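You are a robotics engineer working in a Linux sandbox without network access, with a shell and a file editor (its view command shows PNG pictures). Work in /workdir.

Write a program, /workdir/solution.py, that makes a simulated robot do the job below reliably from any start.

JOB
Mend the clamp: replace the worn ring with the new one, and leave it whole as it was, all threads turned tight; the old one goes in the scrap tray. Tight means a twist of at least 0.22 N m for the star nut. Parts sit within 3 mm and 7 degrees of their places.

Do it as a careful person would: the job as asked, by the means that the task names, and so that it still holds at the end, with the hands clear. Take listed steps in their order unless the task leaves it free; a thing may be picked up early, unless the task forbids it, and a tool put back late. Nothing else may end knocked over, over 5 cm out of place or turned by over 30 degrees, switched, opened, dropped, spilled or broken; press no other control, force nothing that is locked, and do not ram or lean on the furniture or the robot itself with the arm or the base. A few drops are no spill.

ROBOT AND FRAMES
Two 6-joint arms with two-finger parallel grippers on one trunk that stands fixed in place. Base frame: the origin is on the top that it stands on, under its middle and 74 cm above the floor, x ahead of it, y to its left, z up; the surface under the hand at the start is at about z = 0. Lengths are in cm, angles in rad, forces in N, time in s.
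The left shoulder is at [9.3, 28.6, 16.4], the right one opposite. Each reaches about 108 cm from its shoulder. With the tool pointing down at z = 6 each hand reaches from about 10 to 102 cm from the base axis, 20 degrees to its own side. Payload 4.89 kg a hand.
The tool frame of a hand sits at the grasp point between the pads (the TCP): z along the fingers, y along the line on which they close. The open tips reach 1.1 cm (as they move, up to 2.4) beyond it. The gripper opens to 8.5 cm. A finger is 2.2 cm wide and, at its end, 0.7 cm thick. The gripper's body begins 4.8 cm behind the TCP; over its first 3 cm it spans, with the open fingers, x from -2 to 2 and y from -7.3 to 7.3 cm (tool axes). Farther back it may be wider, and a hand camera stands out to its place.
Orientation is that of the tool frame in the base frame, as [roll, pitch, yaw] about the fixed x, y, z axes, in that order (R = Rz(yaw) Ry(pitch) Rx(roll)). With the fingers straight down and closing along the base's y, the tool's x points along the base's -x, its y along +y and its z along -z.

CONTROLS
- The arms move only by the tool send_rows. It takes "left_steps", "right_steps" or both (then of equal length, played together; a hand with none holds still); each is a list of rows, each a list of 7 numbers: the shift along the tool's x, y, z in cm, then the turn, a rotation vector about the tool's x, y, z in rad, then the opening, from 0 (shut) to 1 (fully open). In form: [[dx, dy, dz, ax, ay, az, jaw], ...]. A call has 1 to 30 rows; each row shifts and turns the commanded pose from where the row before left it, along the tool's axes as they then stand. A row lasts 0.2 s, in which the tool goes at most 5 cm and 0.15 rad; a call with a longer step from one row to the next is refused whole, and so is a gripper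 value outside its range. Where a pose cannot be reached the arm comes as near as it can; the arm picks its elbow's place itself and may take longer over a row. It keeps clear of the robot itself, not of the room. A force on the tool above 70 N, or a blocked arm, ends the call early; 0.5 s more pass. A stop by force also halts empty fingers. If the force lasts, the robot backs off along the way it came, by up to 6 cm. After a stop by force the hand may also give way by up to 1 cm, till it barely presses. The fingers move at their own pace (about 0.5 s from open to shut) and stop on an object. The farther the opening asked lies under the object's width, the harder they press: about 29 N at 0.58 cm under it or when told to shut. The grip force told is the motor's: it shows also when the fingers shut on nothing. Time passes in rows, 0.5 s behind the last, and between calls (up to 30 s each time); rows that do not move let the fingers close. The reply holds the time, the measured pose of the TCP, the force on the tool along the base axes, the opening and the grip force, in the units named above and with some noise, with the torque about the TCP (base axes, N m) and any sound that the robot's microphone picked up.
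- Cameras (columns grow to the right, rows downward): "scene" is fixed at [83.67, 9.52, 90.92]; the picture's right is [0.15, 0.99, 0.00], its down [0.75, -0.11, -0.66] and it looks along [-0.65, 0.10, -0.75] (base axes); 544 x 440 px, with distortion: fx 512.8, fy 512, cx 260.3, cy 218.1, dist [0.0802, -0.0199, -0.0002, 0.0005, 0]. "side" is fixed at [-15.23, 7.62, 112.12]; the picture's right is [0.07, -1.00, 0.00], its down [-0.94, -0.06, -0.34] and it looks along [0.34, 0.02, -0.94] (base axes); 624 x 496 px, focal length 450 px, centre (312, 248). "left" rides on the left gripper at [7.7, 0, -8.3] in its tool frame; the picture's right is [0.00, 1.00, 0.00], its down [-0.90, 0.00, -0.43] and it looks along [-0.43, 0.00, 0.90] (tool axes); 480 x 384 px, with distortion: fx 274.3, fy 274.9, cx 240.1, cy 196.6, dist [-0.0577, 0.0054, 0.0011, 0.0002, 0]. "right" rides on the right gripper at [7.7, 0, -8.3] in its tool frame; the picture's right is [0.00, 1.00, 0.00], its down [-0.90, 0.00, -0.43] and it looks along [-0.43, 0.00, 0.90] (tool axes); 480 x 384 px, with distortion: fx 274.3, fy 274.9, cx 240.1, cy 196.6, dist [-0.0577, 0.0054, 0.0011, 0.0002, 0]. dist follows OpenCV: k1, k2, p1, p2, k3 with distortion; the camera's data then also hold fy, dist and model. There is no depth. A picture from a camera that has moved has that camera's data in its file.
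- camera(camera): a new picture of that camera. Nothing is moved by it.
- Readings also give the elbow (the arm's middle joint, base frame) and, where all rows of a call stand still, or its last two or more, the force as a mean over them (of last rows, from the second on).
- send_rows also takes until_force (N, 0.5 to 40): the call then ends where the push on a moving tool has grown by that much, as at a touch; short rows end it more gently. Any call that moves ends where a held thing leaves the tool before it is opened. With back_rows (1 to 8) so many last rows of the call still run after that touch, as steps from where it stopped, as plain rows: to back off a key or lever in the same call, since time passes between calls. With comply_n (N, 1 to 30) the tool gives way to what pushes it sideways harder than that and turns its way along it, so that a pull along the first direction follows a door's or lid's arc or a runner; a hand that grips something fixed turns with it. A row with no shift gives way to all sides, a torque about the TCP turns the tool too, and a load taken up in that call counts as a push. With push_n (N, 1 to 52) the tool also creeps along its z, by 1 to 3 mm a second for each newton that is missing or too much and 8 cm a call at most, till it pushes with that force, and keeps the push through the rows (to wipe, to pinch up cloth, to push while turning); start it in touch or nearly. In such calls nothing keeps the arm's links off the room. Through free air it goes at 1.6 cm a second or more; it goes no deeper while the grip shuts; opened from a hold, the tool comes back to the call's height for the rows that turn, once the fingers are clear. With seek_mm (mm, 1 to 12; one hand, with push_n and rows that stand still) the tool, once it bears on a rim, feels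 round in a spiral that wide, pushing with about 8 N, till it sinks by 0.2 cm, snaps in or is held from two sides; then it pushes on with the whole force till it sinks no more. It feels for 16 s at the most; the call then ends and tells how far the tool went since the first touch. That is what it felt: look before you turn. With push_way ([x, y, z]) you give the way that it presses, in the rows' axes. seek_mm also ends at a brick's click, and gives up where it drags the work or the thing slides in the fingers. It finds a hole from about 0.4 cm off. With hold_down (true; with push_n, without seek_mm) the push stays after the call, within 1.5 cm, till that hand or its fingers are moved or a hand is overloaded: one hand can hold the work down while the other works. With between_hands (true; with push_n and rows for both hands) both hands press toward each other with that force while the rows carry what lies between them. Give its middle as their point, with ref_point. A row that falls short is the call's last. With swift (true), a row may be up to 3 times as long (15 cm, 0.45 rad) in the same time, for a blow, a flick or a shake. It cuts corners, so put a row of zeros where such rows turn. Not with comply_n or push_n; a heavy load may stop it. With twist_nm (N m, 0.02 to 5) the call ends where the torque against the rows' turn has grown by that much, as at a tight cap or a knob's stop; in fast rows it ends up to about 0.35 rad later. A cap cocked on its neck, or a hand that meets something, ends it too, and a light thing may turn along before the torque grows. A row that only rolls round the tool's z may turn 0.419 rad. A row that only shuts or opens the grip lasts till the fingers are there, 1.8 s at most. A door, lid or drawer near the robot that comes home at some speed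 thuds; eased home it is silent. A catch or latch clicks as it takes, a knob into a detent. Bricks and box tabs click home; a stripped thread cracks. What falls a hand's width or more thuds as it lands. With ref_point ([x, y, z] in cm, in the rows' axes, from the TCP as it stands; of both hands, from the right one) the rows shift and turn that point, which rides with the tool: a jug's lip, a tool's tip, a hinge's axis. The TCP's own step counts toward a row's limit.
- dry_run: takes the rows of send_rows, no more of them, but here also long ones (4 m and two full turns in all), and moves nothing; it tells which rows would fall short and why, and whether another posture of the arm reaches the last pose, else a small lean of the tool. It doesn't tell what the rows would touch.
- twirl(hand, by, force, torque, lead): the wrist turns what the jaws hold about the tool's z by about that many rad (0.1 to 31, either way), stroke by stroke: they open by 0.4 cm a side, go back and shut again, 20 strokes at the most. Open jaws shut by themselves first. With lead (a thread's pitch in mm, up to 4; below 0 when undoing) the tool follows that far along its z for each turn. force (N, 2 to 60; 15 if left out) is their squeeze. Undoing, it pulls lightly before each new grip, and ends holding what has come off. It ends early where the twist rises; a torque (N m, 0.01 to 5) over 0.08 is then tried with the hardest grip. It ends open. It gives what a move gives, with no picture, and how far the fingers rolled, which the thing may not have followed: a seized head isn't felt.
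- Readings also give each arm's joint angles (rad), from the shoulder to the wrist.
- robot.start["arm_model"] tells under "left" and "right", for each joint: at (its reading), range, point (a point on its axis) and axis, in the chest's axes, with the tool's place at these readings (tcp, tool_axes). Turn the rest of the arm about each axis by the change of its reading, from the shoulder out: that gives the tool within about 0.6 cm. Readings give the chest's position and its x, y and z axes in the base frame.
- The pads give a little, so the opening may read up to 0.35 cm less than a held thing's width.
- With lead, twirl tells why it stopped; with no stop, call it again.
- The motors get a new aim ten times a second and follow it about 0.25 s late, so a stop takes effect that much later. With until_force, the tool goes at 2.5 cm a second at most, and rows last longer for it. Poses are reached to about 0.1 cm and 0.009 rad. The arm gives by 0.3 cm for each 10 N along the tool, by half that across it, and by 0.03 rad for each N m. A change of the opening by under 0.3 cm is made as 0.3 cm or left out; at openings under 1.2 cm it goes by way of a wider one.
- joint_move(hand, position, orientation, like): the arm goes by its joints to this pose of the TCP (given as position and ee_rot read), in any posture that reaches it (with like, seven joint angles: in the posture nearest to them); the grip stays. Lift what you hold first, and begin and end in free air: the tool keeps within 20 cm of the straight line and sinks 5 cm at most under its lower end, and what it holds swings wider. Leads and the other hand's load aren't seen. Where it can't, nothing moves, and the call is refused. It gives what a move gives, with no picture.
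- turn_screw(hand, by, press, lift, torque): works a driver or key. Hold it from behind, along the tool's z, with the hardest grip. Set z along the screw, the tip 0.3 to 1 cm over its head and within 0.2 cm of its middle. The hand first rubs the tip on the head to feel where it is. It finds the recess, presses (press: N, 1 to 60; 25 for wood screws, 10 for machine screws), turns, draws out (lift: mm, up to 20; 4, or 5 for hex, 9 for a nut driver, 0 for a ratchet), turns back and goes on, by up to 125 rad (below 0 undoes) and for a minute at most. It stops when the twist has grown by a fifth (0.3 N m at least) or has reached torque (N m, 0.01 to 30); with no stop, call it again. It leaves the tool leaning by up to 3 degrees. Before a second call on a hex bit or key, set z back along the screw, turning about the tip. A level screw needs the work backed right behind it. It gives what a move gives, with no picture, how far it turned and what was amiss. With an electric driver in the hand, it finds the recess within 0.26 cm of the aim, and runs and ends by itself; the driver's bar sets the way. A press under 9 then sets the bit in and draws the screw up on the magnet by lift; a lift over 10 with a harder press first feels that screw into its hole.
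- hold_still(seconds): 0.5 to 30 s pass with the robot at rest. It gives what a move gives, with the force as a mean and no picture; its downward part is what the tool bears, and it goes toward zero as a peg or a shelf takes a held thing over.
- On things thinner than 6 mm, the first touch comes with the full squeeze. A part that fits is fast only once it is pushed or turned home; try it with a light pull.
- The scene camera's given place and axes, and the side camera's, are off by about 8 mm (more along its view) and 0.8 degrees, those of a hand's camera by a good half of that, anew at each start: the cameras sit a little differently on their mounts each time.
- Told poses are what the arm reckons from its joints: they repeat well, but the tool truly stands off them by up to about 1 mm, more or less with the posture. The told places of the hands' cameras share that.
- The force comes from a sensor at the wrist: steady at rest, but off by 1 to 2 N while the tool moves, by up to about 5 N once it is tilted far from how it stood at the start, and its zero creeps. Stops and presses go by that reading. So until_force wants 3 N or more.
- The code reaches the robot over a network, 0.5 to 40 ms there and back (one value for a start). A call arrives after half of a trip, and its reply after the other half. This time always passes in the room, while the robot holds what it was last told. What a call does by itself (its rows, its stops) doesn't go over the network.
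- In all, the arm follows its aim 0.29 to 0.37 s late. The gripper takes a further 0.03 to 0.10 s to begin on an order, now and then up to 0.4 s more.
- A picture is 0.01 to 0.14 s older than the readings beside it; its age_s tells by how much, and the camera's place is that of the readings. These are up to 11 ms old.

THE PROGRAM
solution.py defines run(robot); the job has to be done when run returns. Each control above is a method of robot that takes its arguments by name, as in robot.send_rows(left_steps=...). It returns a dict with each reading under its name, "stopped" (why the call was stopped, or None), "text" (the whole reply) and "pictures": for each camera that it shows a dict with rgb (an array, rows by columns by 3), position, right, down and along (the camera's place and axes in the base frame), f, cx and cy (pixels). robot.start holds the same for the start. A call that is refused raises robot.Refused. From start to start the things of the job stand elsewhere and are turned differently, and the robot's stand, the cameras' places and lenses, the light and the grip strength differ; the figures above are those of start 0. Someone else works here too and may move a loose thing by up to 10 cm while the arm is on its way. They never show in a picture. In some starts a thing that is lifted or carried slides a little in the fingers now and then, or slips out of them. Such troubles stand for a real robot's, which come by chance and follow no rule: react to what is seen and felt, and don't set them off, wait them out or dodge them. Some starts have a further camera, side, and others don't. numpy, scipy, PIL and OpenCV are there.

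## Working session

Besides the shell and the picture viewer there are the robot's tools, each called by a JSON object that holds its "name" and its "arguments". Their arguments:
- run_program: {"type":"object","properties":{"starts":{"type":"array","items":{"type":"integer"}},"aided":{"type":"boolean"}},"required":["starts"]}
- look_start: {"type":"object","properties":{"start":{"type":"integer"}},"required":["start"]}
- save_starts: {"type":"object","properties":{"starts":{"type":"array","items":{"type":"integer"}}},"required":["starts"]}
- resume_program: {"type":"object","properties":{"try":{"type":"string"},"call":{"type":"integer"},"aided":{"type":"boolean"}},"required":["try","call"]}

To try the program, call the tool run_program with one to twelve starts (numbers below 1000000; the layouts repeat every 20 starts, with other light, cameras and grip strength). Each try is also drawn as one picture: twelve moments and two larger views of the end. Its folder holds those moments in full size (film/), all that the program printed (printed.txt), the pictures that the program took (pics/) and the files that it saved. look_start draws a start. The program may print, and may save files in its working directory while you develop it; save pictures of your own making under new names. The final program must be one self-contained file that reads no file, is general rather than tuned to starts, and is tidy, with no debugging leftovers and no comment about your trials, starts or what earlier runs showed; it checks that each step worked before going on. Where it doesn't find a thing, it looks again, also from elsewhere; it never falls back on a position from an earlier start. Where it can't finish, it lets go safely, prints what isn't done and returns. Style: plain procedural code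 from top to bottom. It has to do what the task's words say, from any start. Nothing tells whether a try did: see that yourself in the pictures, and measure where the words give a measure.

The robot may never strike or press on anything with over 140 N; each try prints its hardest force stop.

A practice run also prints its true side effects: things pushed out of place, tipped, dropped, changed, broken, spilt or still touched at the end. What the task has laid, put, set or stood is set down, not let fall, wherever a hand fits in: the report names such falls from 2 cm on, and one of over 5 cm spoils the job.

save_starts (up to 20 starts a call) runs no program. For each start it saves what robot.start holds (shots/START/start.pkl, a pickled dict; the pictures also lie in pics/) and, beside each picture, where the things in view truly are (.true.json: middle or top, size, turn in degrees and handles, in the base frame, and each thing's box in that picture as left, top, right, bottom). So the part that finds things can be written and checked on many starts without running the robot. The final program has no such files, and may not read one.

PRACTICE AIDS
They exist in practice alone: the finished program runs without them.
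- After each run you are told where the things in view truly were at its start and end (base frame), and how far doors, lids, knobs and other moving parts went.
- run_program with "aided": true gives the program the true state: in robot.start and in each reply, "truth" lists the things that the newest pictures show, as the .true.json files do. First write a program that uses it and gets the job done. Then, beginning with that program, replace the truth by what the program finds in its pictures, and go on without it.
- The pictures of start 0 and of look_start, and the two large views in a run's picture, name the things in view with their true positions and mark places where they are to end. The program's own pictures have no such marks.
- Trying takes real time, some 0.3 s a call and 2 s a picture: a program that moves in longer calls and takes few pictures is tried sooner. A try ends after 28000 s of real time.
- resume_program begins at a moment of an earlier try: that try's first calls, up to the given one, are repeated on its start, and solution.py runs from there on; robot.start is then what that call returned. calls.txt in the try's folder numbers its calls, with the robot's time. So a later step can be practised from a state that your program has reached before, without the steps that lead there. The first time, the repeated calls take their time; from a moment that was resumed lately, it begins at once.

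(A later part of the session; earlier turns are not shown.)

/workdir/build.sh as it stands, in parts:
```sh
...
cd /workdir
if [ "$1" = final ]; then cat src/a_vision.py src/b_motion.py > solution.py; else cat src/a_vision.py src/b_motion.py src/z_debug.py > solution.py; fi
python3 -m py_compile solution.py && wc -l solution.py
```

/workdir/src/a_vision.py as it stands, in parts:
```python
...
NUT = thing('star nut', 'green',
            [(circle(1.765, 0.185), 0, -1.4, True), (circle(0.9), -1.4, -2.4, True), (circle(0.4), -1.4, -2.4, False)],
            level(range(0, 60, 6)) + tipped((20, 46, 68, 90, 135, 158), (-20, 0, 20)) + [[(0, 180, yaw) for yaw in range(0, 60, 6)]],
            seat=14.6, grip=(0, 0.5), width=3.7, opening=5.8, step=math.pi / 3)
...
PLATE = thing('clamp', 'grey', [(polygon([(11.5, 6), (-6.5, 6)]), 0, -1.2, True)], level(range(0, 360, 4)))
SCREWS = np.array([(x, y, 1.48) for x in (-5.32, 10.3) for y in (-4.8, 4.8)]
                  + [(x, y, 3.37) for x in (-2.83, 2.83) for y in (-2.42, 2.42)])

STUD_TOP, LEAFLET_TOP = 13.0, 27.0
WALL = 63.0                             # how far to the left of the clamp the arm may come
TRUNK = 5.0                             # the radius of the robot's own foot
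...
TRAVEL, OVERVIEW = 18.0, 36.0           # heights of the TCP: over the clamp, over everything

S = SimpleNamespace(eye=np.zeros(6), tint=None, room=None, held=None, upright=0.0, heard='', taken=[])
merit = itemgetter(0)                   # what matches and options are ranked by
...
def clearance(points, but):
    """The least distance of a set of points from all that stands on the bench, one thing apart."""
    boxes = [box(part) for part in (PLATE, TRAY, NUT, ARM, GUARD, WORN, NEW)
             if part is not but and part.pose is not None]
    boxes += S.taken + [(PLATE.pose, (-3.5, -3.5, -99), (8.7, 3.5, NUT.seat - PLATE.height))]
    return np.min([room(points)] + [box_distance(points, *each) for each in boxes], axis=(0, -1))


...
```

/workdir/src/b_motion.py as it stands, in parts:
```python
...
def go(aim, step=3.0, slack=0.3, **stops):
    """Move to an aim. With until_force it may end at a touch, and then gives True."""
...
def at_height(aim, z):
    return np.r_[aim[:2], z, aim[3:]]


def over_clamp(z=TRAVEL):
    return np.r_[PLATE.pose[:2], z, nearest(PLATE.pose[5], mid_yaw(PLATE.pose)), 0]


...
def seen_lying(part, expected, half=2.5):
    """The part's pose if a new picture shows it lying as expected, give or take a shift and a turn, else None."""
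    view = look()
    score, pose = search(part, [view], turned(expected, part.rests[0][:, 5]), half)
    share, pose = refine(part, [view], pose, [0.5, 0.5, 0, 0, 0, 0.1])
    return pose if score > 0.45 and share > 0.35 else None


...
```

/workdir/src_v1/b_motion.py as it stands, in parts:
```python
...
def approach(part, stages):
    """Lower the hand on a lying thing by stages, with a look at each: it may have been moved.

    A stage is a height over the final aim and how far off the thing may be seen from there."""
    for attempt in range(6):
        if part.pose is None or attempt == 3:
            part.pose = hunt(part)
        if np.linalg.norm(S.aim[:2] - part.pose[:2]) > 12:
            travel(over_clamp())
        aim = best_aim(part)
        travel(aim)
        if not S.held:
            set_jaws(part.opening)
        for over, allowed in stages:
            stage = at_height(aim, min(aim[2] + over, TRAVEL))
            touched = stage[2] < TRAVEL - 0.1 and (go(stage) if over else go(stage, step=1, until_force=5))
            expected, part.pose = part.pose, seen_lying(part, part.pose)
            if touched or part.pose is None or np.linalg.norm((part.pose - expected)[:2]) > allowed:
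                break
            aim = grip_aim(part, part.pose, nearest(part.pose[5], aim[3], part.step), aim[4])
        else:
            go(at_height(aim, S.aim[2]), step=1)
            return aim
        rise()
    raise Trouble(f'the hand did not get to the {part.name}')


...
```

```bash
cd /workdir && sed -n 1,420p src/b_motion.py
```

```text
# ---------------------------------------------------------------- moving the left hand
# An aim is [x, y, z, yaw, tilt]: the TCP, the tool's turn about the upright and its lean.

class Trouble(Exception):
    """A step did not work."""


def pointing(yaw, tilt):
    return turn(yaw) @ np.diag([-1.0, 1.0, -1.0]) @ Rotation.from_euler('y', tilt).as_matrix()


def nearest(angle, to, step=2 * math.pi):
    return angle + step * round((to - angle) / step)


def mid_yaw(place):
    """The tool's yaw that has the wrist in the middle of its range at this place."""
    x, y = place[:2] - S.pivot[:2]
    return math.atan2(y, x) + math.asin(min(S.offset / math.hypot(x, y), 1))


def note(reply):
    """Keep the readings of a reply; gives why the call stopped, if it did."""
    S.reply, S.tcp, S.width = reply, np.array(reply['left_position'], float), reply['left_width']
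    S.heard += str(reply.get('heard', ''))
    return reply['stopped'] or ''


def resume(share=1.0):
    """Reckon the commanded pose from the measured one: wholly after a stop, else in part, against drift."""
    measured = Rotation.from_euler('xyz', S.reply['left_ee_rot']).as_matrix()
    S.axes = Rotation.from_matrix(S.axes + share * (measured - S.axes)).as_matrix()
    yaw = nearest(math.atan2(-S.axes[0, 1], S.axes[1, 1]), -S.reply['left_joint angles'][0])
    S.aim = np.r_[S.aim[:3] + share * (S.tcp - S.aim[:3]), yaw, round(math.asin(S.axes[2, 0]), 1)]


def rows_through(aims, step, swing):
    rows, start, axes = [], S.aim, S.axes
    for aim in aims:
        way = aim - start
        count = math.ceil(max(np.linalg.norm(way[:3]) / step, np.abs(way[3:]).sum() / swing, 0.5))
        for point in np.linspace(start, aim, count + 1)[1:]:
            turned = pointing(*point[3:])
            row = np.r_[axes.T @ way[:3] / count, Rotation.from_matrix(axes.T @ turned).as_rotvec(), S.jaw / 8.5]
            rows.append(row.tolist())
            axes = turned
        start = aim
    return rows


def send(aim, step, **stops):
    """Command an aim, whether the hand can get there or not; gives why it stopped, if it did."""
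    rows = rows_through([aim], step, 0.12)
    S.aim, S.axes = aim, pointing(*aim[3:])
    for first in range(0, len(rows), 30):
        stopped = note(S.robot.send_rows(left_steps=rows[first:first + 30], **stops))
        if stopped:
            note(S.robot.hold_still(seconds=0.5))
            resume()
            break
    if S.held and S.width < S.held.width - 0.7:
        part, S.held = S.held, None
        raise Trouble(f'the {part.name} slipped out of the fingers')
    return stopped


def go(aim, step=3.0, slack=0.3, **stops):
    """Move to an aim. With until_force it may end at a touch, and then gives True."""
    for _ in range(3):
        stopped = send(aim, step, **stops)
        if 'as much as was asked' in stopped:
            return True
        if stopped and 'left the tool' not in stopped:
            raise Trouble('the hand met something')
        if not stopped and np.linalg.norm(S.tcp - aim[:3]) < 0.3:
            resume(0.5)
            return False
        resume()
    if np.linalg.norm(S.tcp - aim[:3]) > slack:
        raise Trouble('the hand cannot get to where it has to')
    return False


def at_height(aim, z):
    return np.r_[aim[:2], z, aim[3:]]


def over_clamp(z=TRAVEL):
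    return np.r_[PLATE.pose[:2], z, nearest(PLATE.pose[5], mid_yaw(PLATE.pose)), 0]


def hand_points(aim, opening):
    """Points on the outside of the fingers, the gripper and its camera."""
    corners = [(1.1, opening / 2 + 0.8, 2.3), (1.4, opening / 2 + 2.5, -1.5), (2, 7.3, -4.5),
               (4, 4, -9), (5, 5, -15), (5, 5, -22)]
    points = [(i * x, j * y, z) for x, y, z in corners for i in (-1, 1) for j in (-1, 1)]
    points += [(x, y, -6) for x in (6, 10) for y in (-3, 3)]
    return aim[:3] + np.array(points) @ pointing(*aim[3:]).T


def arm_gaps(aim):
    """With the hand at an aim: how far the wrist's joints are from bench and leaflet, and the arm from the wall."""
    along = pointing(*aim[3:])[:, 2]
    last = aim[:3] - HAND * along
    out, left, up = turn(mid_yaw(last)).T
    middle = last - WRIST * np.cross(along, left) / np.linalg.norm(np.cross(along, left))
    first = middle + S.offset * left
    reach = first - S.pivot
    span = np.linalg.norm(reach)
    raised = math.atan2(reach[2], reach @ out) + math.acos(
        np.clip((UPPER_ARM ** 2 + span ** 2 - FOREARM ** 2) / (2 * UPPER_ARM * span), -1, 1))
    elbow = S.pivot + UPPER_ARM * (math.cos(raised) * out + math.sin(raised) * up)
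    joints = np.array([last, middle, first + 2 * left, elbow + 5 * left, elbow - (S.offset + 5) * left])
    gaps = np.minimum(joints[:, 2], np.where(joints[:, 0] > PLATE.pose[0], room(joints), 99))
    return gaps.min() - JOINT, PLATE.pose[1] + WALL - joints[:, 1].max() - JOINT


def along_the_way(stages):
    return np.vstack([np.linspace(*pair, 8) for pair in zip(stages, stages[1:])])


def route(aim):
    """The stages to over an aim. A long way leads over the clamp, and high up if it nears something tall."""
    stages = [at_height(each, max(each[2], TRAVEL)) for each in (S.aim, aim)]
    if S.room is not None:
        if np.linalg.norm((aim - S.aim)[:2]) > 12 and all(np.linalg.norm((each - over_clamp())[:2]) > 5 for each in stages):
            stages.insert(1, over_clamp(max(TRAVEL + 2, min(aim[2], S.aim[2]))))
        gaps = [min(room(hand_points(each, S.jaw)).min(), arm_gaps(each)[0]) for each in along_the_way(stages)]
        if min(gaps) >= min(gaps[0], gaps[-1], 2) - 1:
            return stages
    return stages[:1] + [at_height(each, max(each[2], OVERVIEW)) for each in stages] + stages[-1:]


def travel(aim):
    for stage in route(aim):
        if np.abs(stage - S.aim).max() > 0.1:
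            go(stage, slack=2)


def within_reach(aim):
    if min(arm_gaps(aim)) < 0:
        return False
    stages = route(aim) + [at_height(aim, aim[2] - 0.5)]
    return (min(arm_gaps(each)[1] for each in along_the_way(stages)) > -1
            and 'every row is in reach' in S.robot.dry_run(left_steps=rows_through(stages, 15, 1.0))['text'])


def rise(step=3.0):
    go(at_height(S.aim, max(S.aim[2], TRAVEL)), step, slack=2)


def set_jaws(opening):
    if opening != S.jaw:
        S.jaw = opening
        send(S.aim, 1)


def upright_tilt(pose, aim):
    """The hand's tilt at which a part, taken in this pose with this aim, is upright."""
    x, _, z = pointing(*aim[3:]).T @ axis(pose)
    return round(math.atan2(x, -z), 1)


def shut_on(part):
    set_jaws(0)
    part.pose = None
    if abs(S.width - part.width) > 0.35:
        raise Trouble(f'the fingers did not close on the {part.name}')
    S.held = part


def release(opening):
    S.held, S.upright = None, 0.0
    set_jaws(opening)
    resume()


def feel_down(z, force=4):
    """Lower the hand slowly till it touches; tells whether it did."""
    return go(at_height(S.aim, z), step=0.3, until_force=force)


def push(seek):
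    """Push down with 8 N: straight on, or feeling round for the way."""
    rows = [[0, 0, 0, 0, 0, 0, S.jaw / 8.5]]
    note(S.robot.send_rows(left_steps=rows, push_n=8, seek_mm=4) if seek else
         S.robot.send_rows(left_steps=rows * 12, push_n=8))
    note(S.robot.hold_still(seconds=0.5))
    resume()


def clear_right_hand():
    """The right hand is not needed; drawn up and in, its arm is out of the left one's way."""
    axes = Rotation.from_euler('xyz', S.reply['right_ee_rot']).as_matrix()
    way = axes.T @ (np.array([12, -18, 63]) - S.reply['right_position'])
    count = math.ceil(np.linalg.norm(way) / 3 + 1)
    note(S.robot.send_rows(right_steps=[[*(way / count).tolist(), 0, 0, 0, 1]] * count))


# ---------------------------------------------------------------- looking for things

def look():
    return make_view(S.robot.camera(camera='left')['pictures']['left'], S.tcp, S.width)


def look_round(second_round):
    """Pictures of the whole bench from above; the second round takes them from other places."""
    places = [(34, 27, -1.57), (28, -8, -1.57), (18, -1, 1.0)]
    if second_round:
        places = [(18, -14, -2.6), (34, -22, 0), (34, -2, 0), (34, 30, 0), (32, 12, -2.9)]
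    views = []
    for x, y, yaw in places:
        travel(np.array([x, y, OVERVIEW, yaw, 0]))
        views.append(look())
    return views


def look_round_clamp(z):
    aims = [np.r_[PLATE.pose[:2], z + higher, mid_yaw(PLATE.pose) + yaw, 0]
            for higher, yaw in ((7, -0.8), (0, -2.2), (0, -1.1), (0, 0), (0, 1.1), (0, 2.2))]
    travel(aims[0])
    views = []
    for aim in aims:
        go(aim)
        views.append(look())
    return views


def survey():
    """Find the clamp, the tray, the new ring and the free bench, and learn how the camera sits."""
    travel(np.array([34, 27, OVERVIEW, -1.57, 0]))
    clear_right_hand()
    views = []
    for second_round in (False, True):
        views += look_round(second_round)
        PLATE.pose = find_clamp(views)
        if PLATE.pose is None:
            continue
        close = look_round_clamp(21 if second_round else 19)
        found = calibrate(close, PLATE.pose)
        if found is None:
            continue
        S.eye, PLATE.pose = found
        views += close
        for part in (NUT, ARM, GUARD, WORN):
            part.pose = np.r_[PLATE.pose[:2], part.seat, 0, 0, PLATE.pose[5]]
        nut_score, _ = search(NUT, close, turned(NUT.pose, NUT.rests[0][:, 5]), 0.3)
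        tray_score, TRAY.pose = search_bench(TRAY, views, TRAY.rests[0])[0]
        ring_score, NEW.pose = search_bench(NEW, views, NEW.rests[0])[0]
        if min(nut_score, tray_score, ring_score) > 0.5:
            S.room = map_bench(views)
            return
    raise Trouble('the clamp, the tray and the new ring were not all found')


def seen_on_clamp(part):
    """The part's pose if a picture from above shows it on the clamp's rod, else None."""
    travel(over_clamp())
    view = look()
    yaws = np.radians(range(-48, 49, 4)) if part is ARM else part.rests[0][:, 5]
    best = (1.1 if part is GUARD else 0.75, None)
    for z in np.arange(part.seat, STUD_TOP + part.height + 0.6, 0.5):
        score, pose = search(part, [view], turned(np.r_[PLATE.pose[:2], z, PLATE.pose[3:]], yaws), 0.3, 0.1)
        share, pose = refine(part, [view], np.r_[PLATE.pose[:2], pose[2:]], [0.03, 0.03, 0.5, 0.02, 0.02, 0.05])
        match = score + share - 0.1 * (pose[2] > part.seat + 0.35)
        if match > best[0]:
            best = (match, pose)
    return best[1]


def seen_lying(part, expected, half=2.5):
    """The part's pose if a new picture shows it lying as expected, give or take a shift and a turn, else None."""
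    view = look()
    score, pose = search(part, [view], turned(expected, part.rests[0][:, 5]), half)
    share, pose = refine(part, [view], pose, [0.5, 0.5, 0, 0, 0, 0.1])
    return pose if score > 0.45 and share > 0.35 else None


def examine(part, place):
    """Look at a place from three sides, from as near as the hand gets: the part's pose there, or None."""
    for spot in np.linspace(place[:2], PLATE.pose[:2], 11):
        aims = [np.r_[spot, TRAVEL + 1, mid_yaw(spot) + yaw, 0] for yaw in (-1.5, 0, 1.5)]
        if all(room(hand_points(aim, S.jaw)).min() > 1 and within_reach(aim) for aim in aims):
            break
    if not S.held:
        set_jaws(8.5)
    views = []
    for aim in aims:
        travel(aim)
        go(aim)
        views.append(look())
    return how_it_lies(part, views, place)


def hunt(part, place):
    """Find a part that does not lie as was thought: at a place, or else at the best matches on the whole bench."""
    pose, views = examine(part, place), []
    for second_round in (False, True):
        if pose is None:
            views += look_round(second_round)
            for score, rough in search_bench(part, views, np.vstack([poses[::2] for poses in part.rests]))[:4]:
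                if pose is None and score > 0.2:
                    pose = examine(part, placed(rough, part.middle))
    if pose is None:
        raise Trouble(f'the {part.name} is not to be seen')
    return pose


def locate(part):
    if part.pose is None:
        part.pose = seen_on_clamp(part)
    if part.pose is None:
        part.pose = hunt(part, S.mishap)


def on_clamp(part):
    return part.pose[2] > part.seat - 1


def in_tray(part):
    if part.pose is None:
        return False
    return (np.abs((part.pose - TRAY.pose)[:3] @ turn(TRAY.pose[5]))[:2] < TRAY.outline.max(0) - 1).all()


def held_offset(part):
    """From the TCP to the held part's frame, as the camera sees it: a part may slide or droop in the fingers."""
    view = look()
    ahead, over = part.grip
    poses = [np.r_[S.tcp - [0, 0, PAD + slid], 0, droop, S.aim[3]]
             for slid in np.arange(0, 2, 0.35) for droop in ((0, 0.15, 0.3) if part is ARM else (0,))]
    poses = [np.r_[placed(pose, np.array([-ahead, 0, PAD - over])), pose[3:]] for pose in poses]
    slack = [0.1, 0.1, 0.3, 0.04, 0.04, 0.2 if part is NUT else 0.02]
    pose = max([(0.4, poses[0])] + [refine(part, [view], pose, slack) for pose in poses], key=merit)[1]
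    if placed(pose, part.rims[:, 0])[:, 2].min() < poses[0][2] - part.height - 0.7:
        raise Trouble(f'the {part.name} hangs too low in the fingers')
    return pose[:3] - S.tcp


# ---------------------------------------------------------------- taking and putting

def grip_aim(part, pose, yaw, tilt):
    """The aim that has the fingers' pads on a part and their tips off the bench."""
    ahead, over = part.grip
    pad = placed(pose, np.array([ahead, 0, over - PAD]))
    pad[2] = max(pad[2], 0.6 * math.cos(tilt) + math.sin(abs(tilt)) + 0.1)
    return np.r_[pad - PAD * pointing(yaw, tilt)[:, 2], yaw, tilt]


def best_aim(part):
    """The aim at a lying thing that the arm reaches, that leaves room round the hand and lets it be set upright."""
    yaws = part.pose[5] + part.step * np.arange(-40, 41)
    if lean(part.pose) > 0.1 and part is not ARM:
        yaws = np.r_[yaws, math.atan2(*axis(part.pose)[1::-1]) + math.pi * np.arange(-2, 3)]
    options = []
    for yaw in yaws[np.abs(yaws - mid_yaw(part.pose)) < 2.9]:
        askew = abs(pointing(yaw, 0)[:, 1] @ axis(part.pose))
        for tilt in (0, 0.3, 0.6, LEANS[0]) if askew < 0.35 else ():
            aim = grip_aim(part, part.pose, yaw, tilt)
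            upright = upright_tilt(part.pose, aim)
            gap = min(clearance(hand_points(aim, part.opening), part), 2)
            cost = 5 * abs(tilt) + 10 * askew + 10 * max(abs(upright - np.clip(upright, *LEANS)) - 0.3, 0)
            options.append((cost - gap + 0.05 * abs(yaw - over_clamp()[3]) + 5 * (gap == 0), aim))
    for _, aim in sorted(options, key=merit):
        if within_reach(aim):
            return aim
    raise Trouble(f'the {part.name} is out of reach')


def push_over(part):
    """Tip the clamp arm off its side, with the shut fingers high against its top face."""
    for yaw in (nearest(part.pose[5] + half, mid_yaw(part.pose)) for half in (0, math.pi)):
        start, end = (np.r_[placed(part.pose, np.array([2.5, 0, over]))[:2], 4.2, yaw, 0] for over in (2, -1.5))
        if within_reach(start):
            travel(start)
            set_jaws(0)
            if not go(start, step=1, until_force=5):
                go(end, step=0.3, until_force=8)
            rise()
            return


def approach(part, stages):
    """Lower the hand on a lying thing by stages, with a look at each: it may have been moved.

    A stage is a height over the final aim and how far off the thing may be seen from there."""
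    for _ in range(6):
        if part is ARM and lean(part.pose) > 0.6:
            push_over(part)
        else:
            aim = best_aim(part)
            travel(aim)
            if not S.held:
                set_jaws(part.opening)
            for over, allowed in stages:
                touched = go(at_height(aim, min(aim[2] + over, TRAVEL)), step=1, slack=2 if over > 10 else 0.3, until_force=5)
                pose = None if touched else seen_lying(part, part.pose, max(6 * allowed, 2.5))
                if pose is None:
                    break
                swing = nearest(pose[5] - part.pose[5], 0, part.step)
                old, aim, part.pose = aim, grip_aim(part, pose, aim[3] + swing, aim[4]), pose
                if np.linalg.norm((aim - old)[:2]) > allowed or abs(swing) > allowed / 2:
                    break
            else:
                go(at_height(aim, S.aim[2]), step=1)
                return aim
            rise()
        part.pose = hunt(part, placed(part.pose, part.middle))
    raise Trouble(f'the hand did not get to the {part.name}')


def set_down(aim, opening, slack):
    """Lower the held part till it bears, and let go if that is no more than slack over the aim."""
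    landed = go(at_height(aim, aim[2] + 4), step=1, until_force=5) or feel_down(aim[2] - 0.9, 7)
    landed = landed and S.tcp[2] < aim[2] + slack
    if landed:
        release(opening)
    go(at_height(aim, max(aim[2] + 6, S.aim[2])))
```

```bash
cd /workdir && sed -n 420,700p src/b_motion.py; cat src/x_drop.py; cat src/z_debug.py; cat lg.sh; ls runs | tail -30
```

```text
    go(at_height(aim, max(aim[2] + 6, S.aim[2])))
    return landed


def free_spot(part, tilt):
    """The pose near the clamp, and the aim, to set the held part down with room all round."""
    rest = min((poses[0] for poses in part.rests), key=lambda pose: abs(lean(pose) - abs(S.upright - tilt)))
    spots = level_grid(PLATE.pose[:2], 30, 0, 1.5).reshape(-1, 1, 3)
    options = []
    for swing in (0, 0.8, -0.8, 1.57):
        yaw = over_clamp()[3] + swing
        pose = np.r_[0, 0, rest[2:5], yaw]
        aims = [grip_aim(part, pose, yaw, each) for each in sorted({0, tilt}, key=abs)]
        hands = np.vstack([hand_points(aim, part.opening) for aim in aims])
        foot = clearance(spots + placed(pose, part.rims[::8, 0]) * [1, 1, 0], part)
        gap = np.minimum.reduce([clearance(spots + hands, part) - 2, foot - 4,
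                                 np.linalg.norm(spots[:, 0], axis=1) - 15,
                                 np.linalg.norm((spots[:, 0] - S.pivot)[:, :2], axis=1) - 29])
        cost = (np.linalg.norm(spots[:, 0, :2] - PLATE.pose[:2], axis=1) - 10 * np.minimum(gap, 0)
                - 2 * np.minimum(foot, 7) - 1.5 * np.minimum(room(spots[:, 0]), 14))
        options += [(cost[i] + 3 * abs(swing), shifted(pose, spots[i, 0]), aims + np.r_[spots[i, 0], 0, 0])
                    for i in np.argsort(cost)[:150]]
    for _, pose, aims in sorted(options, key=merit):
        if all(min(arm_gaps(aim)) > 1.5 for aim in aims) and all(within_reach(aim) for aim in aims):
            return pose, aims[-1]
    raise Trouble(f'there is no free place for the {part.name}')


def park(part):
    """Set the held part down on the bench, as nearly upright as the hand can lean.

    If it bears too early, something may lie under it; if it does so again elsewhere, it hangs low in the fingers."""
    for slack in (0.9, 3.5, 3.5):
        pose, aim = free_spot(part, float(np.clip(S.upright, *LEANS)))
        travel(aim)
        if set_down(aim, part.opening, slack):
            part.pose = None if aim[4] else seen_lying(part, pose)
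            rise()
            if part.pose is None:
                part.pose = hunt(part, placed(pose, part.middle))
            return
        S.taken.append((pose, (-3, -3, -99), (9 if part is ARM else 3, 3, 3)))
    raise Trouble(f'the {part.name} could not be set down')


def pick_up(part):
    """Take a part off the bench, upright. One that has fallen over, or needs a leaning hand, is first set down anew."""
    for _ in range(6):
        aim = approach(part, ((16, 2), (5, 0.8), (0, 0.3)))
        S.upright = upright_tilt(part.pose, aim)
        shut_on(part)
        rise(step=2)
        if not aim[4] and not S.upright:
            return
        park(part)
    raise Trouble(f'the {part.name} cannot be taken upright')


def twirl(by, **more):
    stopped = note(S.robot.twirl(hand='left', by=by, force=20, lead=math.copysign(1.25, by), **more))
    resume()
    S.jaw = 0 if 'still held' in stopped else S.width
    return stopped


def centre_on_stud():
    go(np.r_[PLATE.pose[:2], S.aim[2:4], 0], step=0.5)


def unscrew():
    for _ in range(8):
        if 'still held' in twirl(-21):
            S.held, NUT.pose = NUT, None
            return
        centre_on_stud()
    raise Trouble('the star nut does not come off')


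def lift_off(part):
    """Take a part off the clamp's rod."""
    above = over_clamp()
    yaw = nearest(part.pose[5], above[3]) if part is ARM else above[3]
    top = part.pose[2] if part.pose[2] > part.seat + 0.4 else part.seat
    aim = grip_aim(part, np.r_[above[:2], top, 0, 0, yaw], yaw, 0)
    travel(aim)
    release(part.opening)
    if go(aim, step=1, until_force=5):
        raise Trouble(f'the fingers met something over the {part.name}')
    if part is NUT:
        unscrew()
    else:
        shut_on(part)
    go(at_height(S.aim, S.aim[2] + 1.2), step=0.1)
    rise(step=0.7)


def fetch(part):
    locate(part)
    if on_clamp(part):
        lift_off(part)
    else:
        pick_up(part)


def slide_on(part):
    """Lower the held part over the rod till it sits, feeling for the way where it catches."""
    above = over_clamp()
    travel(grip_aim(part, np.r_[above[:2], part.seat, 0, 0, above[3]], above[3], 0))
    offset = held_offset(part)
    go(np.r_[above[:2] - offset[:2], STUD_TOP + part.height - offset[2] + 0.9, above[3:]], step=1)
    home = (STUD_TOP + part.height if part is NUT else part.seat) - offset[2]
    if not feel_down(home - 0.7):
        raise Trouble(f'the {part.name} found nothing to sit on')
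    if part is NUT:
        push(seek=True)
    for seek in (False, True) * 3:
        if S.tcp[2] > home + (0.8 if seek else 0.3):
            push(seek)
    if S.tcp[2] > home + 0.8:
        raise Trouble(f'the {part.name} does not go down the rod')


def snap_guard():
    """Press on both sides of the guard's top with the fingertips till it clicks."""
    for depth in (0.9, 1.1, 1.3):
        if 'snap' in S.heard:
            break
        set_jaws(2.8)
        go(over_clamp(GUARD.seat + 4))
        if not feel_down(GUARD.seat + 1.5):
            raise Trouble('the chip guard is not under the fingers')
        send(at_height(S.aim, S.aim[2] - depth), 0.15)
        send(over_clamp(GUARD.seat + 4), 0.5)
    if 'snap' not in S.heard:
        raise Trouble('the chip guard does not click')


def tighten():
    """Turn the nut down till the twist is reached twice running."""
    S.held, reached = None, 0
    for _ in range(10):
        reached = reached + 1 if 'torque asked for' in twirl(15, torque=0.3) else 0
        if reached == 2:
            return
        centre_on_stud()
    raise Trouble('the star nut does not get tight')


# ---------------------------------------------------------------- the job

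def take_off(part):
    locate(part)
    if on_clamp(part):
        lift_off(part)
        park(part)


def scrap(part):
    locate(part)
    if in_tray(part):
        return
    fetch(part)
    aim = approach(TRAY, ((15, 2), (6, 0.6)))
    if not set_down(aim, TRAY.opening, 1.6):
        raise Trouble(f'the {part.name} did not get to the floor of the tray')
    part.pose = seen_lying(part, np.r_[aim[:2], part.height + 0.4, 0, 0, 0])
    rise()
    if not in_tray(part):
        raise Trouble(f'the {part.name} is not seen in the tray')


def fit(part):
    fetch(part)
    S.heard = ''
    slide_on(part)
    if part is NUT:
        tighten()
    release(part.opening)
    if part is GUARD:
        go(over_clamp(GUARD.seat + 4), step=1)
        snap_guard()
        set_jaws(part.opening)
    rise(step=1)
    part.pose = seen_on_clamp(part)
    if part.pose is None or part.pose[2] > part.seat + 0.35:
        raise Trouble(f'the {part.name} is not seen in its seat')


def free_the_hand():
    """After a mishap: put down what is still held, open the fingers and lift them clear."""
    note(S.robot.hold_still(seconds=1))
    resume()
    if S.held:
        rise(step=0.7)
        park(S.held)
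    else:
        set_jaws(min(max(S.width + 1.5, 4), 8.5))
        rise(step=1)


def persist(step, *parts):
    """Do a step; after a mishap free the hand, look where the part is now and try again."""
    for tries_left in range(5, -1, -1):
        try:
            if tries_left < 5:
                S.mishap = S.tcp
                for part in parts:
                    part.pose = None
                free_the_hand()
            return step(*parts)
        except (Trouble, S.robot.Refused) as trouble:
            if not tries_left:
                raise
            print(f'Trying again: {trouble}')


def withdraw():
    """Leave with an empty hand. A part that finds no free place is let go where it first bears."""
    try:
        free_the_hand()
    except (Trouble, S.robot.Refused):
        if S.held and feel_down(2):
            release(S.held.opening)
    send(at_height(S.aim, OVERVIEW), 2)


def run(robot):
    S.robot, S.jaw, S.aim, S.axes = robot, 8.5, np.zeros(5), np.eye(3)
    note(robot.start)
    resume()
    lens, lens_axes = camera_pose(robot.start['pictures']['left'])
    S.mount_place, S.mount_axes = S.axes.T @ (lens - S.tcp), S.axes.T @ lens_axes
    joints = np.array(robot.start['arm_model']['left']['point']) + robot.start['chest position']
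    S.pivot, S.offset = joints[0], np.linalg.norm(joints[1] - joints[0])

    steps = [('find the things', survey),
             ('unscrew the star nut', take_off, NUT),
             ('take off the clamp arm', take_off, ARM),
             ('take off the chip guard', take_off, GUARD),
             ('put the worn ring in the scrap tray', scrap, WORN),
             ('fit the new ring', fit, NEW),
             ('press the chip guard on', fit, GUARD),
             ('fit the clamp arm', fit, ARM),
             ('screw the star nut tight', fit, NUT)]
    try:
        while steps:
            persist(*steps[0][1:])
            steps.pop(0)
        print('The clamp is mended.')
    except (Trouble, robot.Refused) as trouble:
        print(f'Stopped: {trouble}. Not done: {", ".join(step[0] for step in steps)}.')
    try:
        withdraw()
    except (Trouble, robot.Refused) as trouble:
        print(f'The hand could not be drawn clear: {trouble}.')

# ---- drop experiment
_rise, _drops, _rng = rise, {}, []
def _drop(part, h, t):
    go(np.r_[S.aim[:2], h, S.aim[3], t], step=2); S.held = None; set_jaws(part.opening)
    note(S.robot.hold_still(seconds=3)); go(np.r_[S.aim[:2], max(h, 14), S.aim[3], 0]); look()
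    tr = S.robot.seen[part.name]
    print('DROP', part.name, 'from', np.round(S.tcp, 1), 'h %.0f t %.0f' % (h, math.degrees(t)), '->', tr['centre'], tr['yaw'], tr['tilt'])
    _log('DROP', part.name, tr['centre'], tr['yaw'], tr['tilt'])
    _drops[part.name] = _drops.get(part.name, 0) + (9 if tr['tilt'] > 12 else 1)
    S.held = part; set_jaws(0)
def rise(step=3.0):
    if not _rng: _rng.append(np.random.default_rng(int(abs(S.eye[0]) * 1e6)))
    rng, part, who = _rng[0], S.held, sys._getframe(1).f_code.co_name
    if part and who == 'pick_up' and not S.aim[4] and not S.upright and _drops.get(part.name, 0) < 3 and part is not WORN:
        _drop(part, S.aim[2] + rng.uniform(7, 13), rng.uniform(-0.4, 0.4) * (1 + _drops.get(part.name, 0) * 0.3))
    if part is WORN and who == 'lift_off' and part.name not in _drops:
        _rise(step); go(S.aim + np.r_[rng.uniform(-3, 3), -rng.choice([0, 0.5, 3, 8, 14]), 0, 0, 0])
        _drop(part, 18, 0)
    _rise(step)


# ---- development wrapper
import pickle, traceback, time, sys
np.set_printoptions(precision=2, suppress=True, linewidth=200)
_FH = open('log.txt', 'w')
def _log(*a): print(*a, file=_FH, flush=True)
class _Proxy:
    def __init__(s, r): s.r = r; s.start = r.start; s.Refused = r.Refused; s.seen = {}; s.pics = []; s.prev = None
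    def __getattr__(s, name):
        def call(**kw):
            r = getattr(s.r, name)(**kw)
            f = sys._getframe(1); st = []
            while f and f.f_code.co_name != 'persist' and len(st) < 7: st.append(f.f_code.co_name); f = f.f_back
            st = '>'.join(x for x in st[::-1] if x not in ('send', 'go'))
            for t in r.get('truth', []): s.seen[t['name']] = t
            if name == 'camera':
                s.pics.append(dict(name=st.replace('>', '_'), pic=r['pictures']['left'], truth=r.get('truth', []), read={k: v for k, v in S.reply.items() if k not in ('pictures', 'arm_model', 'truth')}))
                _log('  PIC', len(s.pics) - 1, st)
            elif name == 'dry_run':
                if 'every row is in reach' not in r['text']: _log('  dry', r['text'][:150].replace('\n', ' '))
            else:
                ex = r['text'].split('chest axes')[1].split('\n', 1); h = ''
                t = S.held and next((t for t in r.get('truth', []) if t['name'] == S.held.name), None)
                if t:
                    R = Rotation.from_euler('xyz', r['left_ee_rot']).as_matrix(); h = f"IN {R.T @ (np.array(t['centre']) - r['left_position'])} tilt {t['tilt']}"
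                _log(st, r['clock'], r['left_position'], 'F', r['left_force'], 'w', r['left_width'], h, '|', ex[1].replace('\n', ' / ')[:130] if len(ex) > 1 else '')
            return r
        return call
def _truth(part):
    t = S.robot.seen.get(part.name)
    if not t: return None
    y = math.radians(t['yaw']); c = np.array(t['centre'], float)
    if part is ARM: return np.r_[c + [-3.56 * math.cos(y), -3.56 * math.sin(y), 0.3], t['yaw'], t['tilt']]
    return np.r_[c + [0, 0, part.height / 2], t['yaw'], t['tilt']]
def _trace(name):
    f = globals()[name]
    def g(*a, **k):
        t0 = time.process_time(); r = f(*a, **k); p = a[0] if a and hasattr(a[0], 'outline') else None
        _log('  =', name, p.name if p else '', r[:2] if name == 'search_bench' else r, 'true', _truth(p) if p else '', 'cpu %.1f' % (time.process_time() - t0)); return r
    globals()[name] = g
for _n in ('find_clamp', 'calibrate', 'seen_on_clamp', 'seen_lying', 'hunt', 'held_offset', 'best_aim', 'free_spot', 'examine', 'search_bench'): _trace(_n)
_search, _refine = search, refine
def search(part, *a, **k):
    r = _search(part, *a, **k)
    if sys._getframe(1).f_code.co_name in ('seen_lying', 'how_it_lies'): _log('    search', part.name, '%.2f' % r[0], r[1])
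    return r
def refine(part, *a, **k):
    r = _refine(part, *a, **k)
    if sys._getframe(1).f_code.co_name not in ('seen_on_clamp', 'held_offset'): _log('    refine %.2f' % r[0], r[1][:3], np.degrees(r[1][3:]))
    return r
_run = run
def run(robot):
    p = _Proxy(robot)
    try: _run(p)
    except Exception: print(traceback.format_exc()[-600:])
    finally:
        pickle.dump(p.pics, open('log.pkl', 'wb'))
        if S.room is not None: cv2.imwrite('room.png', (np.minimum(S.room, 10) * 20 + 50 * (S.room > 0)).astype(np.uint8)[::-1])
#!/bin/sh
cut -c1-250 runs/$1/log.txt | sed 's/stopped in row//; s/(left hand): the force on the tool changed by as much.*/TOUCH/; s/>g>/>/; s/; the commanded.*//; s/fit>fetch>//' | grep -v "^  PIC"
023_start1
023_start2
023_start3
023_start4
023_start6
023_start7
023_start8
024_start0
025_start1
025_start45
025_start55
025_start60
026_start1
026_start55
026_start64
026_start65
026_start67
026_start71
026_start72
026_start73
026_start74
026_start76
026_start77
026_start80
027_start100
027_start101
027_start102
027_start103
027_start104
027_start107
```

```bash
cd /workdir && ./lg.sh 027_start103 | grep -n "DROP" ; ./lg.sh 027_start103 | tail -120 | head -90 | cut -c1-220; cat runs/027_start103/printed.txt
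```

```text
85:DROP worn ring [30.4, 4.9, 1.9] -90.0 0
    refine 0.70 [30.37  4.94  2.59] [ 0.29  0.7  -0.5 ]
    search worn ring 0.58 [30.42  5.    1.92  0.38  0.   -1.31]
    refine 0.68 [30.35  4.93  2.6 ] [  3.42   0.04 -72.38]
    search worn ring 0.48 [30.04  5.04  2.22  0.79  0.   -1.83]
    refine 0.49 [29.93  5.14  2.55] [  38.19   -3.13 -110.18]
    search worn ring 0.31 [30.11  5.24  2.16  1.19  0.   -2.09]
    search worn ring 0.22 [31.94  4.28  1.79  1.57  0.    1.31]
  = examine worn ring [30.37  4.94  2.59  0.    0.   -0.01] true [ 30.4    4.9    2.58 -90.     0.  ] cpu 1.7
  = hunt worn ring [30.37  4.94  2.59  0.    0.   -0.01] true [ 30.4    4.9    2.58 -90.     0.  ] cpu 1.7
  = best_aim worn ring [30.37  4.94  3.94 -1.58  0.  ] true [ 30.4    4.9    2.58 -90.     0.  ] cpu 0.1
scrap>fetch>pick_up>approach>travel 1167.8 [30.38, 4.96, 17.99] F [0.9, -0.9, 1.9] w 8.5  | 
scrap>fetch>pick_up>approach>set_jaws 1169.4 [30.38, 4.96, 17.99] F [0.9, -1.0, 1.9] w 6.05  | 
scrap>fetch>pick_up>approach 1170.2 [30.38, 4.95, 17.98] F [0.6, -0.9, 1.0] w 6.05  | 
    search worn ring 0.80 [30.37  4.94  2.59  0.    0.   -0.01]
    refine 0.81 [30.36  4.91  2.59] [ 0.   0.  -0.5]
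  = seen_lying worn ring [30.36  4.91  2.59  0.    0.   -0.01] true [ 30.4    4.9    2.58 -90.     0.  ] cpu 0.1
scrap>fetch>pick_up>approach 1173.7 [30.45, 4.93, 12.16] F [0.4, -0.6, 2.6] w 6.05  |  8 TOUCH
scrap>fetch>pick_up>approach 1174.7 [30.44, 4.93, 12.17] F [0.2, -1.0, 2.2] w 6.05  | 
fetch>pick_up>approach>rise>rise 1175.8 [30.39, 4.91, 18.04] F [0.1, -0.2, 0.5] w 6.05  | 
approach>hunt>g>examine>set_jaws 1177.4 [30.4, 4.91, 18.03] F [0.0, -0.4, 0.3] w 8.5  | 
g>hunt>examine>travel 1179.1 [30.36, 4.94, 18.94] F [0.4, -0.6, 1.2] w 8.5  | 
approach>hunt>g>examine 1180.0 [30.37, 4.93, 19.01] F [0.1, -0.5, 1.8] w 8.5  | 
g>hunt>examine>travel 1183.3 [30.33, 4.93, 19.0] F [0.0, -0.5, 1.0] w 8.5  | 
approach>hunt>g>examine 1184.2 [30.33, 4.94, 18.99] F [0.2, -0.6, 0.8] w 8.5  | 
g>hunt>examine>travel 1187.5 [30.35, 4.92, 18.96] F [0.1, -0.2, 1.8] w 8.5  | 
approach>hunt>g>examine 1188.4 [30.35, 4.92, 19.05] F [0.8, -0.2, 1.9] w 8.5  | 
    search worn ring 0.52 [30.51  5.06  1.35  0.    0.    0.  ]
    refine 0.67 [30.38  4.95  2.54] [ 0.05  1.13 -0.24]
    search worn ring 0.59 [30.41  4.99  1.92  0.38  0.   -1.31]
    refine 0.67 [30.36  4.91  2.49] [  4.45   1.28 -74.54]
    search worn ring 0.49 [30.03  5.04  2.22  0.79  0.   -1.83]
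    refine 0.49 [29.94  5.11  2.53] [  36.4    -3.12 -107.83]
    search worn ring 0.30 [29.95  5.23  2.16  1.19  0.   -2.09]
    search worn ring 0.20 [30.58  4.79  1.79  1.57  0.   -1.83]
  = examine worn ring [30.38  4.95  2.54  0.    0.   -0.  ] true [ 30.4    4.9    2.58 -90.     0.  ] cpu 1.9
  = hunt worn ring [30.38  4.95  2.54  0.    0.   -0.  ] true [ 30.4    4.9    2.58 -90.     0.  ] cpu 1.9
  = best_aim worn ring [30.38  4.95  3.89 -1.57  0.  ] true [ 30.4    4.9    2.58 -90.     0.  ] cpu 0.1
scrap>fetch>pick_up>approach>travel 1195.2 [30.38, 4.88, 17.97] F [0.0, 0.0, 1.7] w 8.5  | 
scrap>fetch>pick_up>approach>set_jaws 1196.1 [30.38, 4.88, 17.97] F [0.2, 0.2, 1.5] w 6.05  | 
scrap>fetch>pick_up>approach 1196.9 [30.38, 4.88, 17.97] F [0.0, 0.1, 1.5] w 6.05  | 
    search worn ring 0.78 [30.38  4.95  2.54  0.    0.   -0.  ]
    refine 0.80 [30.37  4.9   2.54] [-0.    0.   -0.24]
  = seen_lying worn ring [30.37  4.9   2.54 -0.    0.   -0.  ] true [ 30.4    4.9    2.58 -90.     0.  ] cpu 0.1
scrap>fetch>pick_up>approach 1200.4 [30.39, 4.9, 12.16] F [0.6, -0.3, 2.7] w 6.05  |  8 TOUCH
scrap>fetch>pick_up>approach 1201.4 [30.39, 4.9, 12.16] F [0.7, -0.7, 2.5] w 6.05  | 
fetch>pick_up>approach>rise>rise 1202.5 [30.39, 4.92, 18.02] F [0.2, -0.2, 0.9] w 6.05  | 
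approach>hunt>g>examine>set_jaws 1203.5 [30.4, 4.91, 18.01] F [0.4, -0.8, 0.5] w 8.5  | 
g>hunt>examine>travel 1205.2 [30.35, 4.9, 19.01] F [-0.5, -0.7, 0.7] w 8.5  | 
approach>hunt>g>examine 1206.0 [30.35, 4.9, 19.01] F [-0.1, -0.7, 0.5] w 8.5  | 
g>hunt>examine>travel 1209.4 [30.34, 4.92, 18.97] F [0.1, -0.3, 1.2] w 8.5  | 
approach>hunt>g>examine 1210.3 [30.34, 4.92, 18.96] F [0.4, -0.2, 1.0] w 8.5  | 
g>hunt>examine>travel 1213.6 [30.34, 4.92, 18.98] F [0.3, -0.4, 1.1] w 8.5  | 
approach>hunt>g>examine 1214.5 [30.34, 4.92, 18.98] F [0.6, -0.2, 1.2] w 8.5  | 
    search worn ring 0.52 [30.52  5.05  1.35  0.    0.    0.  ]
    refine 0.70 [30.36  4.92  2.55] [-0.29  1.5  -0.33]
    search worn ring 0.59 [30.39  4.82  1.92  0.38  0.   -0.52]
    refine 0.71 [30.34  4.88  2.56] [  2.57   1.15 -30.  ]
    search worn ring 0.49 [30.03  4.9   2.22  0.79  0.   -1.57]
    refine 0.42 [29.88  4.91  2.28] [ 46.09  -0.16 -92.19]
    search worn ring 0.31 [29.96  5.23  2.16  1.19  0.   -2.09]
    search worn ring 0.21 [30.6   4.78  1.79  1.57  0.   -1.83]
  = examine worn ring [30.34  4.88  2.56  0.    0.   -0.52] true [ 30.4    4.9    2.58 -90.     0.  ] cpu 1.8
  = hunt worn ring [30.34  4.88  2.56  0.    0.   -0.52] true [ 30.4    4.9    2.58 -90.     0.  ] cpu 1.8
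  = best_aim worn ring [30.34  4.88  3.91 -1.7   0.  ] true [ 30.4    4.9    2.58 -90.     0.  ] cpu 0.1
scrap>fetch>pick_up>approach>travel 1221.3 [30.4, 4.86, 17.95] F [0.4, -0.8, 2.1] w 8.5  | 
scrap>fetch>pick_up>approach>set_jaws 1222.9 [30.38, 4.86, 17.95] F [-0.1, -0.8, 2.1] w 6.05  | 
scrap>fetch>pick_up>approach 1223.8 [30.37, 4.92, 17.95] F [0.4, -1.2, 2.4] w 6.05  | 
    search worn ring 0.80 [30.34  4.88  2.56  0.    0.   -0.52]
    refine 0.83 [30.38  4.89  2.56] [ -0.   0. -30.]
  = seen_lying worn ring [30.38  4.89  2.56 -0.    0.   -0.52] true [ 30.4    4.9    2.58 -90.     0.  ] cpu 0.1
scrap>fetch>pick_up>approach 1227.2 [30.41, 4.88, 12.15] F [0.0, -0.1, 3.4] w 6.05  |  8 TOUCH
scrap>fetch>pick_up>approach 1228.2 [30.4, 4.89, 12.16] F [0.1, -0.6, 2.8] w 6.05  | 
fetch>pick_up>approach>rise>rise 1229.3 [30.37, 4.93, 18.06] F [0.9, -0.7, 0.9] w 6.05  | 
approach>hunt>g>examine>set_jaws 1230.9 [30.38, 4.93, 18.05] F [1.4, -1.0, 0.9] w 8.5  | 
g>hunt>examine>travel 1232.4 [30.36, 4.94, 18.89] F [1.0, -0.6, 1.3] w 8.5  | 
approach>hunt>g>examine 1233.3 [30.41, 4.84, 19.01] F [0.5, -0.6, 1.4] w 8.5  | 
g>hunt>examine>travel 1236.6 [30.41, 4.85, 18.98] F [0.4, -0.2, 0.9] w 8.5  | 
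approach>hunt>g>examine 1237.5 [30.41, 4.85, 18.98] F [0.5, -0.3, 0.8] w 8.5  | 
g>hunt>examine>travel 1240.8 [30.39, 4.87, 19.01] F [0.2, -0.5, 0.4] w 8.5  | 
approach>hunt>g>examine 1241.7 [30.39, 4.87, 19.01] F [0.3, -0.5, 0.1] w 8.5  | 
    search worn ring 0.52 [30.53  5.04  1.35  0.    0.    0.  ]
    refine 0.72 [30.36  4.95  2.6 ] [-0.42  0.76 -0.43]
    search worn ring 0.58 [30.4   4.81  1.92  0.38  0.   -0.52]
    refine 0.76 [30.35  4.92  2.63] [  1.47   1.21 -29.42]
    search worn ring 0.48 [30.04  4.89  2.22  0.79  0.   -1.57]
    refine 0.45 [29.88  4.92  2.36] [ 45.29   0.69 -89.94]
    search worn ring 0.31 [29.97  5.21  2.16  1.19  0.   -2.09]
    search worn ring 0.20 [30.79  4.03  1.79  1.57  0.   -2.36]
  = examine worn ring [30.35  4.92  2.63  0.    0.   -0.51] true [ 30.4    4.9    2.58 -90.     0.  ] cpu 1.6
  = hunt worn ring [30.35  4.92  2.63  0.    0.   -0.51] true [ 30.4    4.9    2.58 -90.     0.  ] cpu 1.6
DROP worn ring from [30.3  5.  18. ] h 18 t 0 -> [30.4, 4.9, 1.9] -90.0 0
Trying again: the worn ring slipped out of the fingers
Trying again: the hand did not get to the worn ring
Trying again: the hand did not get to the worn ring
Trying again: the hand did not get to the worn ring
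Trying again: the hand did not get to the worn ring
Stopped: the hand did not get to the worn ring. Not done: put the worn ring in the scrap tray, fit the new ring, press the chip guard on, fit the clamp arm, screw the star nut tight.
```

```bash
cd /workdir && cp -r src src_v2 && python3 - <<'EOF'
import re
a=open('src/a_vision.py').read(); b=open('src/b_motion.py').read()
def rep(s, old, new):
    assert s.count(old)==1, (s.count(old), old)
    return s.replace(old,new)
a=rep(a,"""                  + [(x, y, 3.37) for x in (-2.83, 2.83) for y in (-2.42, 2.42)])
""","""                  + [(x, y, 3.37) for x in (-2.83, 2.83) for y in (-2.42, 2.42)])
# What stands on the plate - flange, column, rod and the arm's rest - as (x, half width, height over the plate).
UPRIGHTS = [(0, 3.5, 2.2), (0, 2.7, 7.7), (0, 1.1, 11.8), (7.7, 1.1, 9.3)]
""")
a=rep(a,"""    boxes += S.taken + [(PLATE.pose, (-3.5, -3.5, -99), (8.7, 3.5, NUT.seat - PLATE.height))]
""","""    boxes += S.taken + [(PLATE.pose, (x - half, -half, -99), (x + half, half, top)) for x, half, top in UPRIGHTS]
""")
a=rep(a,"heard='', taken=[])","heard='', taken=[], blocked=[])")
b=rep(b,'''    """Points on the outside of the fingers, the gripper and its camera."""
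    corners = [(1.1, opening / 2 + 0.8, 2.3), (1.4, opening / 2 + 2.5, -1.5), (2, 7.3, -4.5),
               (4, 4, -9), (5, 5, -15), (5, 5, -22)]
    points = [(i * x, j * y, z) for x, y, z in corners for i in (-1, 1) for j in (-1, 1)]
    points += [(x, y, -6) for x in (6, 10) for y in (-3, 3)]
''','''    """Points on the fingers, the gripper and its camera."""
    layers = [(1.1, opening / 2 + np.array([0, 0.8]), 2.3), (1.4, opening / 2 + np.array([0.5, 2.5]), -1.5),
              (2, (1, 3.1, 5.2, 7.3), -4.5), (4, (1, 4), -9), (5, (5,), -15), (5, (5,), -22)]
    points = [(i * x, j * y, z) for x, ys, z in layers for y in ys for i in (-1, 0, 1) for j in (-1, 1)]
    points += [(x, y, -6) for x in (6, 8, 10) for y in (-3, -1, 1, 3)]
''')
b=rep(b,"""            go(stage, slack=2)
""","""            go(stage, slack=2 if stage[2] < OVERVIEW else 6)
""")
b=rep(b,"return pose if score > 0.45 and share > 0.35 else None","return pose if score > 0.25 and share > 0.35 and score + share > 0.85 else None")
b=rep(b,"""            options.append((cost - gap + 0.05 * abs(yaw - over_clamp()[3]) + 5 * (gap == 0), aim))
""","""            hindrances = (gap == 0) + sum(np.abs(aim - other).max() < 0.6 for other in S.blocked)
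            options.append((cost - gap + 0.05 * abs(yaw - over_clamp()[3]) + 5 * hindrances, aim))
""")
b=rep(b,"""                touched = go(at_height(aim, min(aim[2] + over, TRAVEL)), step=1, slack=2 if over > 10 else 0.3, until_force=5)
                pose = None if touched else seen_lying(part, part.pose, max(6 * allowed, 2.5))
                if pose is None:
""","""                stage = at_height(aim, min(aim[2] + over, TRAVEL))
                if go(stage, step=1, slack=2 if over > 10 else 0.3, until_force=5):
                    S.blocked.append(aim)
                    break
                pose = seen_lying(part, part.pose, max(6 * allowed, 2.5))
                if pose is None:
""")
b=rep(b,"""        gap = np.minimum.reduce([clearance(spots + hands, part) - 2, foot - 4,
""","""        gap = np.minimum.reduce([clearance(spots + hands, part) - 2, foot - 4, spots[:, 0, 0] - 4,
""")
open('src/a_vision.py','w').write(a); open('src/b_motion.py','w').write(b)
x=open('src/x_drop.py').read()
x=rep(x,"tr = S.robot.seen[part.name]","tr = S.robot.seen.get(part.name, dict(centre=None, yaw=None, tilt=0))")
open('src/x_drop.py','w').write(x)
EOF
./build.sh && awk 'length>120{print FILENAME": "FNR": "length}' src/a_vision.py src/b_motion.py; cat ev.py | head -40; cat t18.py
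```

```text
1180 solution.py
src/a_vision.py: 48: 128
src/a_vision.py: 80: 133
src/a_vision.py: 176: 122
src/a_vision.py: 293: 127
src/a_vision.py: 372: 121
src/b_motion.py: 128: 124
import sys,re,glob,numpy as np
for d in sys.argv[1:]:
    prev=None; out=[]
    for l in open(d+'/log.txt'):
        m=re.search(r'^(\S+) ([\d.]+) (\[[^\]]*\]).* w ([\d.]+) IN \[([^\]]*)\] tilt (\d+)',l)
        if 'left the tool' in l: out.append('   OUT '+l[:170].strip())
        if m:
            v=np.r_[np.array(m[5].split(),float),float(m[6])]
            if prev is not None and 'left the' not in l and (np.abs(v-prev)>[.3,.3,.3,3]).any(): out.append(f'   slide {m[1][-36:]} t{m[2]} z{eval(m[3])[2]} w{m[4]} {np.round(v-prev,2)}')
            prev=v
        elif 'set_jaws' in l or 'twirl' in l: prev=None
        if 'push' in l and 'stopped' not in l and False: out.append(l)
    t=open(d+'/log.txt').read()
    print(d,'pushes',t.count('>push')//2,'sounds',re.findall(r'heard: (\w+)',t)); print('\n'.join(out)) if out else 0
from t9 import *
def setup(d):
    L=pickle.load(open(d+'/log.pkl','rb')); S.tint=None; S.eye=np.zeros(6); S.room=None
    for p in P.values(): p.pose=None
    vs=[V(e) for e in L[:9]]; tr={t['name']:t for e in L[:9] for t in e['truth']}; c=tr['star nut']['centre']
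    S.eye,PLATE.pose=calibrate(vs[3:],np.r_[c[:2],1.2,0,0,-math.pi/2])
    TRAY.pose=T(tr['scrap tray']); NEW.pose=T(tr['new ring']); S.room=map_bench(vs)
    return L
def known(L,i,but):
    tr={t['name']:t for e in L[:i+1] for t in e['truth']}
    for k,p in P.items():
        if k in tr: p.pose=T(tr[k])
    return tr[but]
if __name__=='__main__':
    L=setup('runs/027_start104'); known(L,80,'chip guard'); v=V(L[80]); x=np.array([40.69,-9.19,2.62,1.55,0.16,3.14])
    for half in (2.5,12):
        t0=time.time(); s,y=search(GUARD,[v],[x],half); print(s,y,refine(GUARD,[v],y,[.5,.5,0,0,0,.1]),time.time()-t0)
    for d,k in (('runs/027_start107','clamp arm'),('runs/026_start64','clamp arm'),('runs/027_start107','chip guard'),('runs/027_start104','chip guard')):
        L=setup(d); ii=[i for i,e in enumerate(L) if 'hunt_look_round' in e['name'] and ('take_off' in e['name'])==(k=='clamp arm' and '107' in d)]
        i=ii[0] if k=='clamp arm' else ii[-3]; t=known(L,i+2,k); t0=time.time()
        r=search_bench(P[k],[V(e) for e in L[i:i+3]],np.vstack([poses[::2] for poses in P[k].rests]))
        print(d,k,t['centre'],t['tilt'],'%.0f s'%(time.time()-t0),[(round(s,2),placed(x,P[k].middle)[:2].round().tolist()) for s,x in r[:4]])
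```

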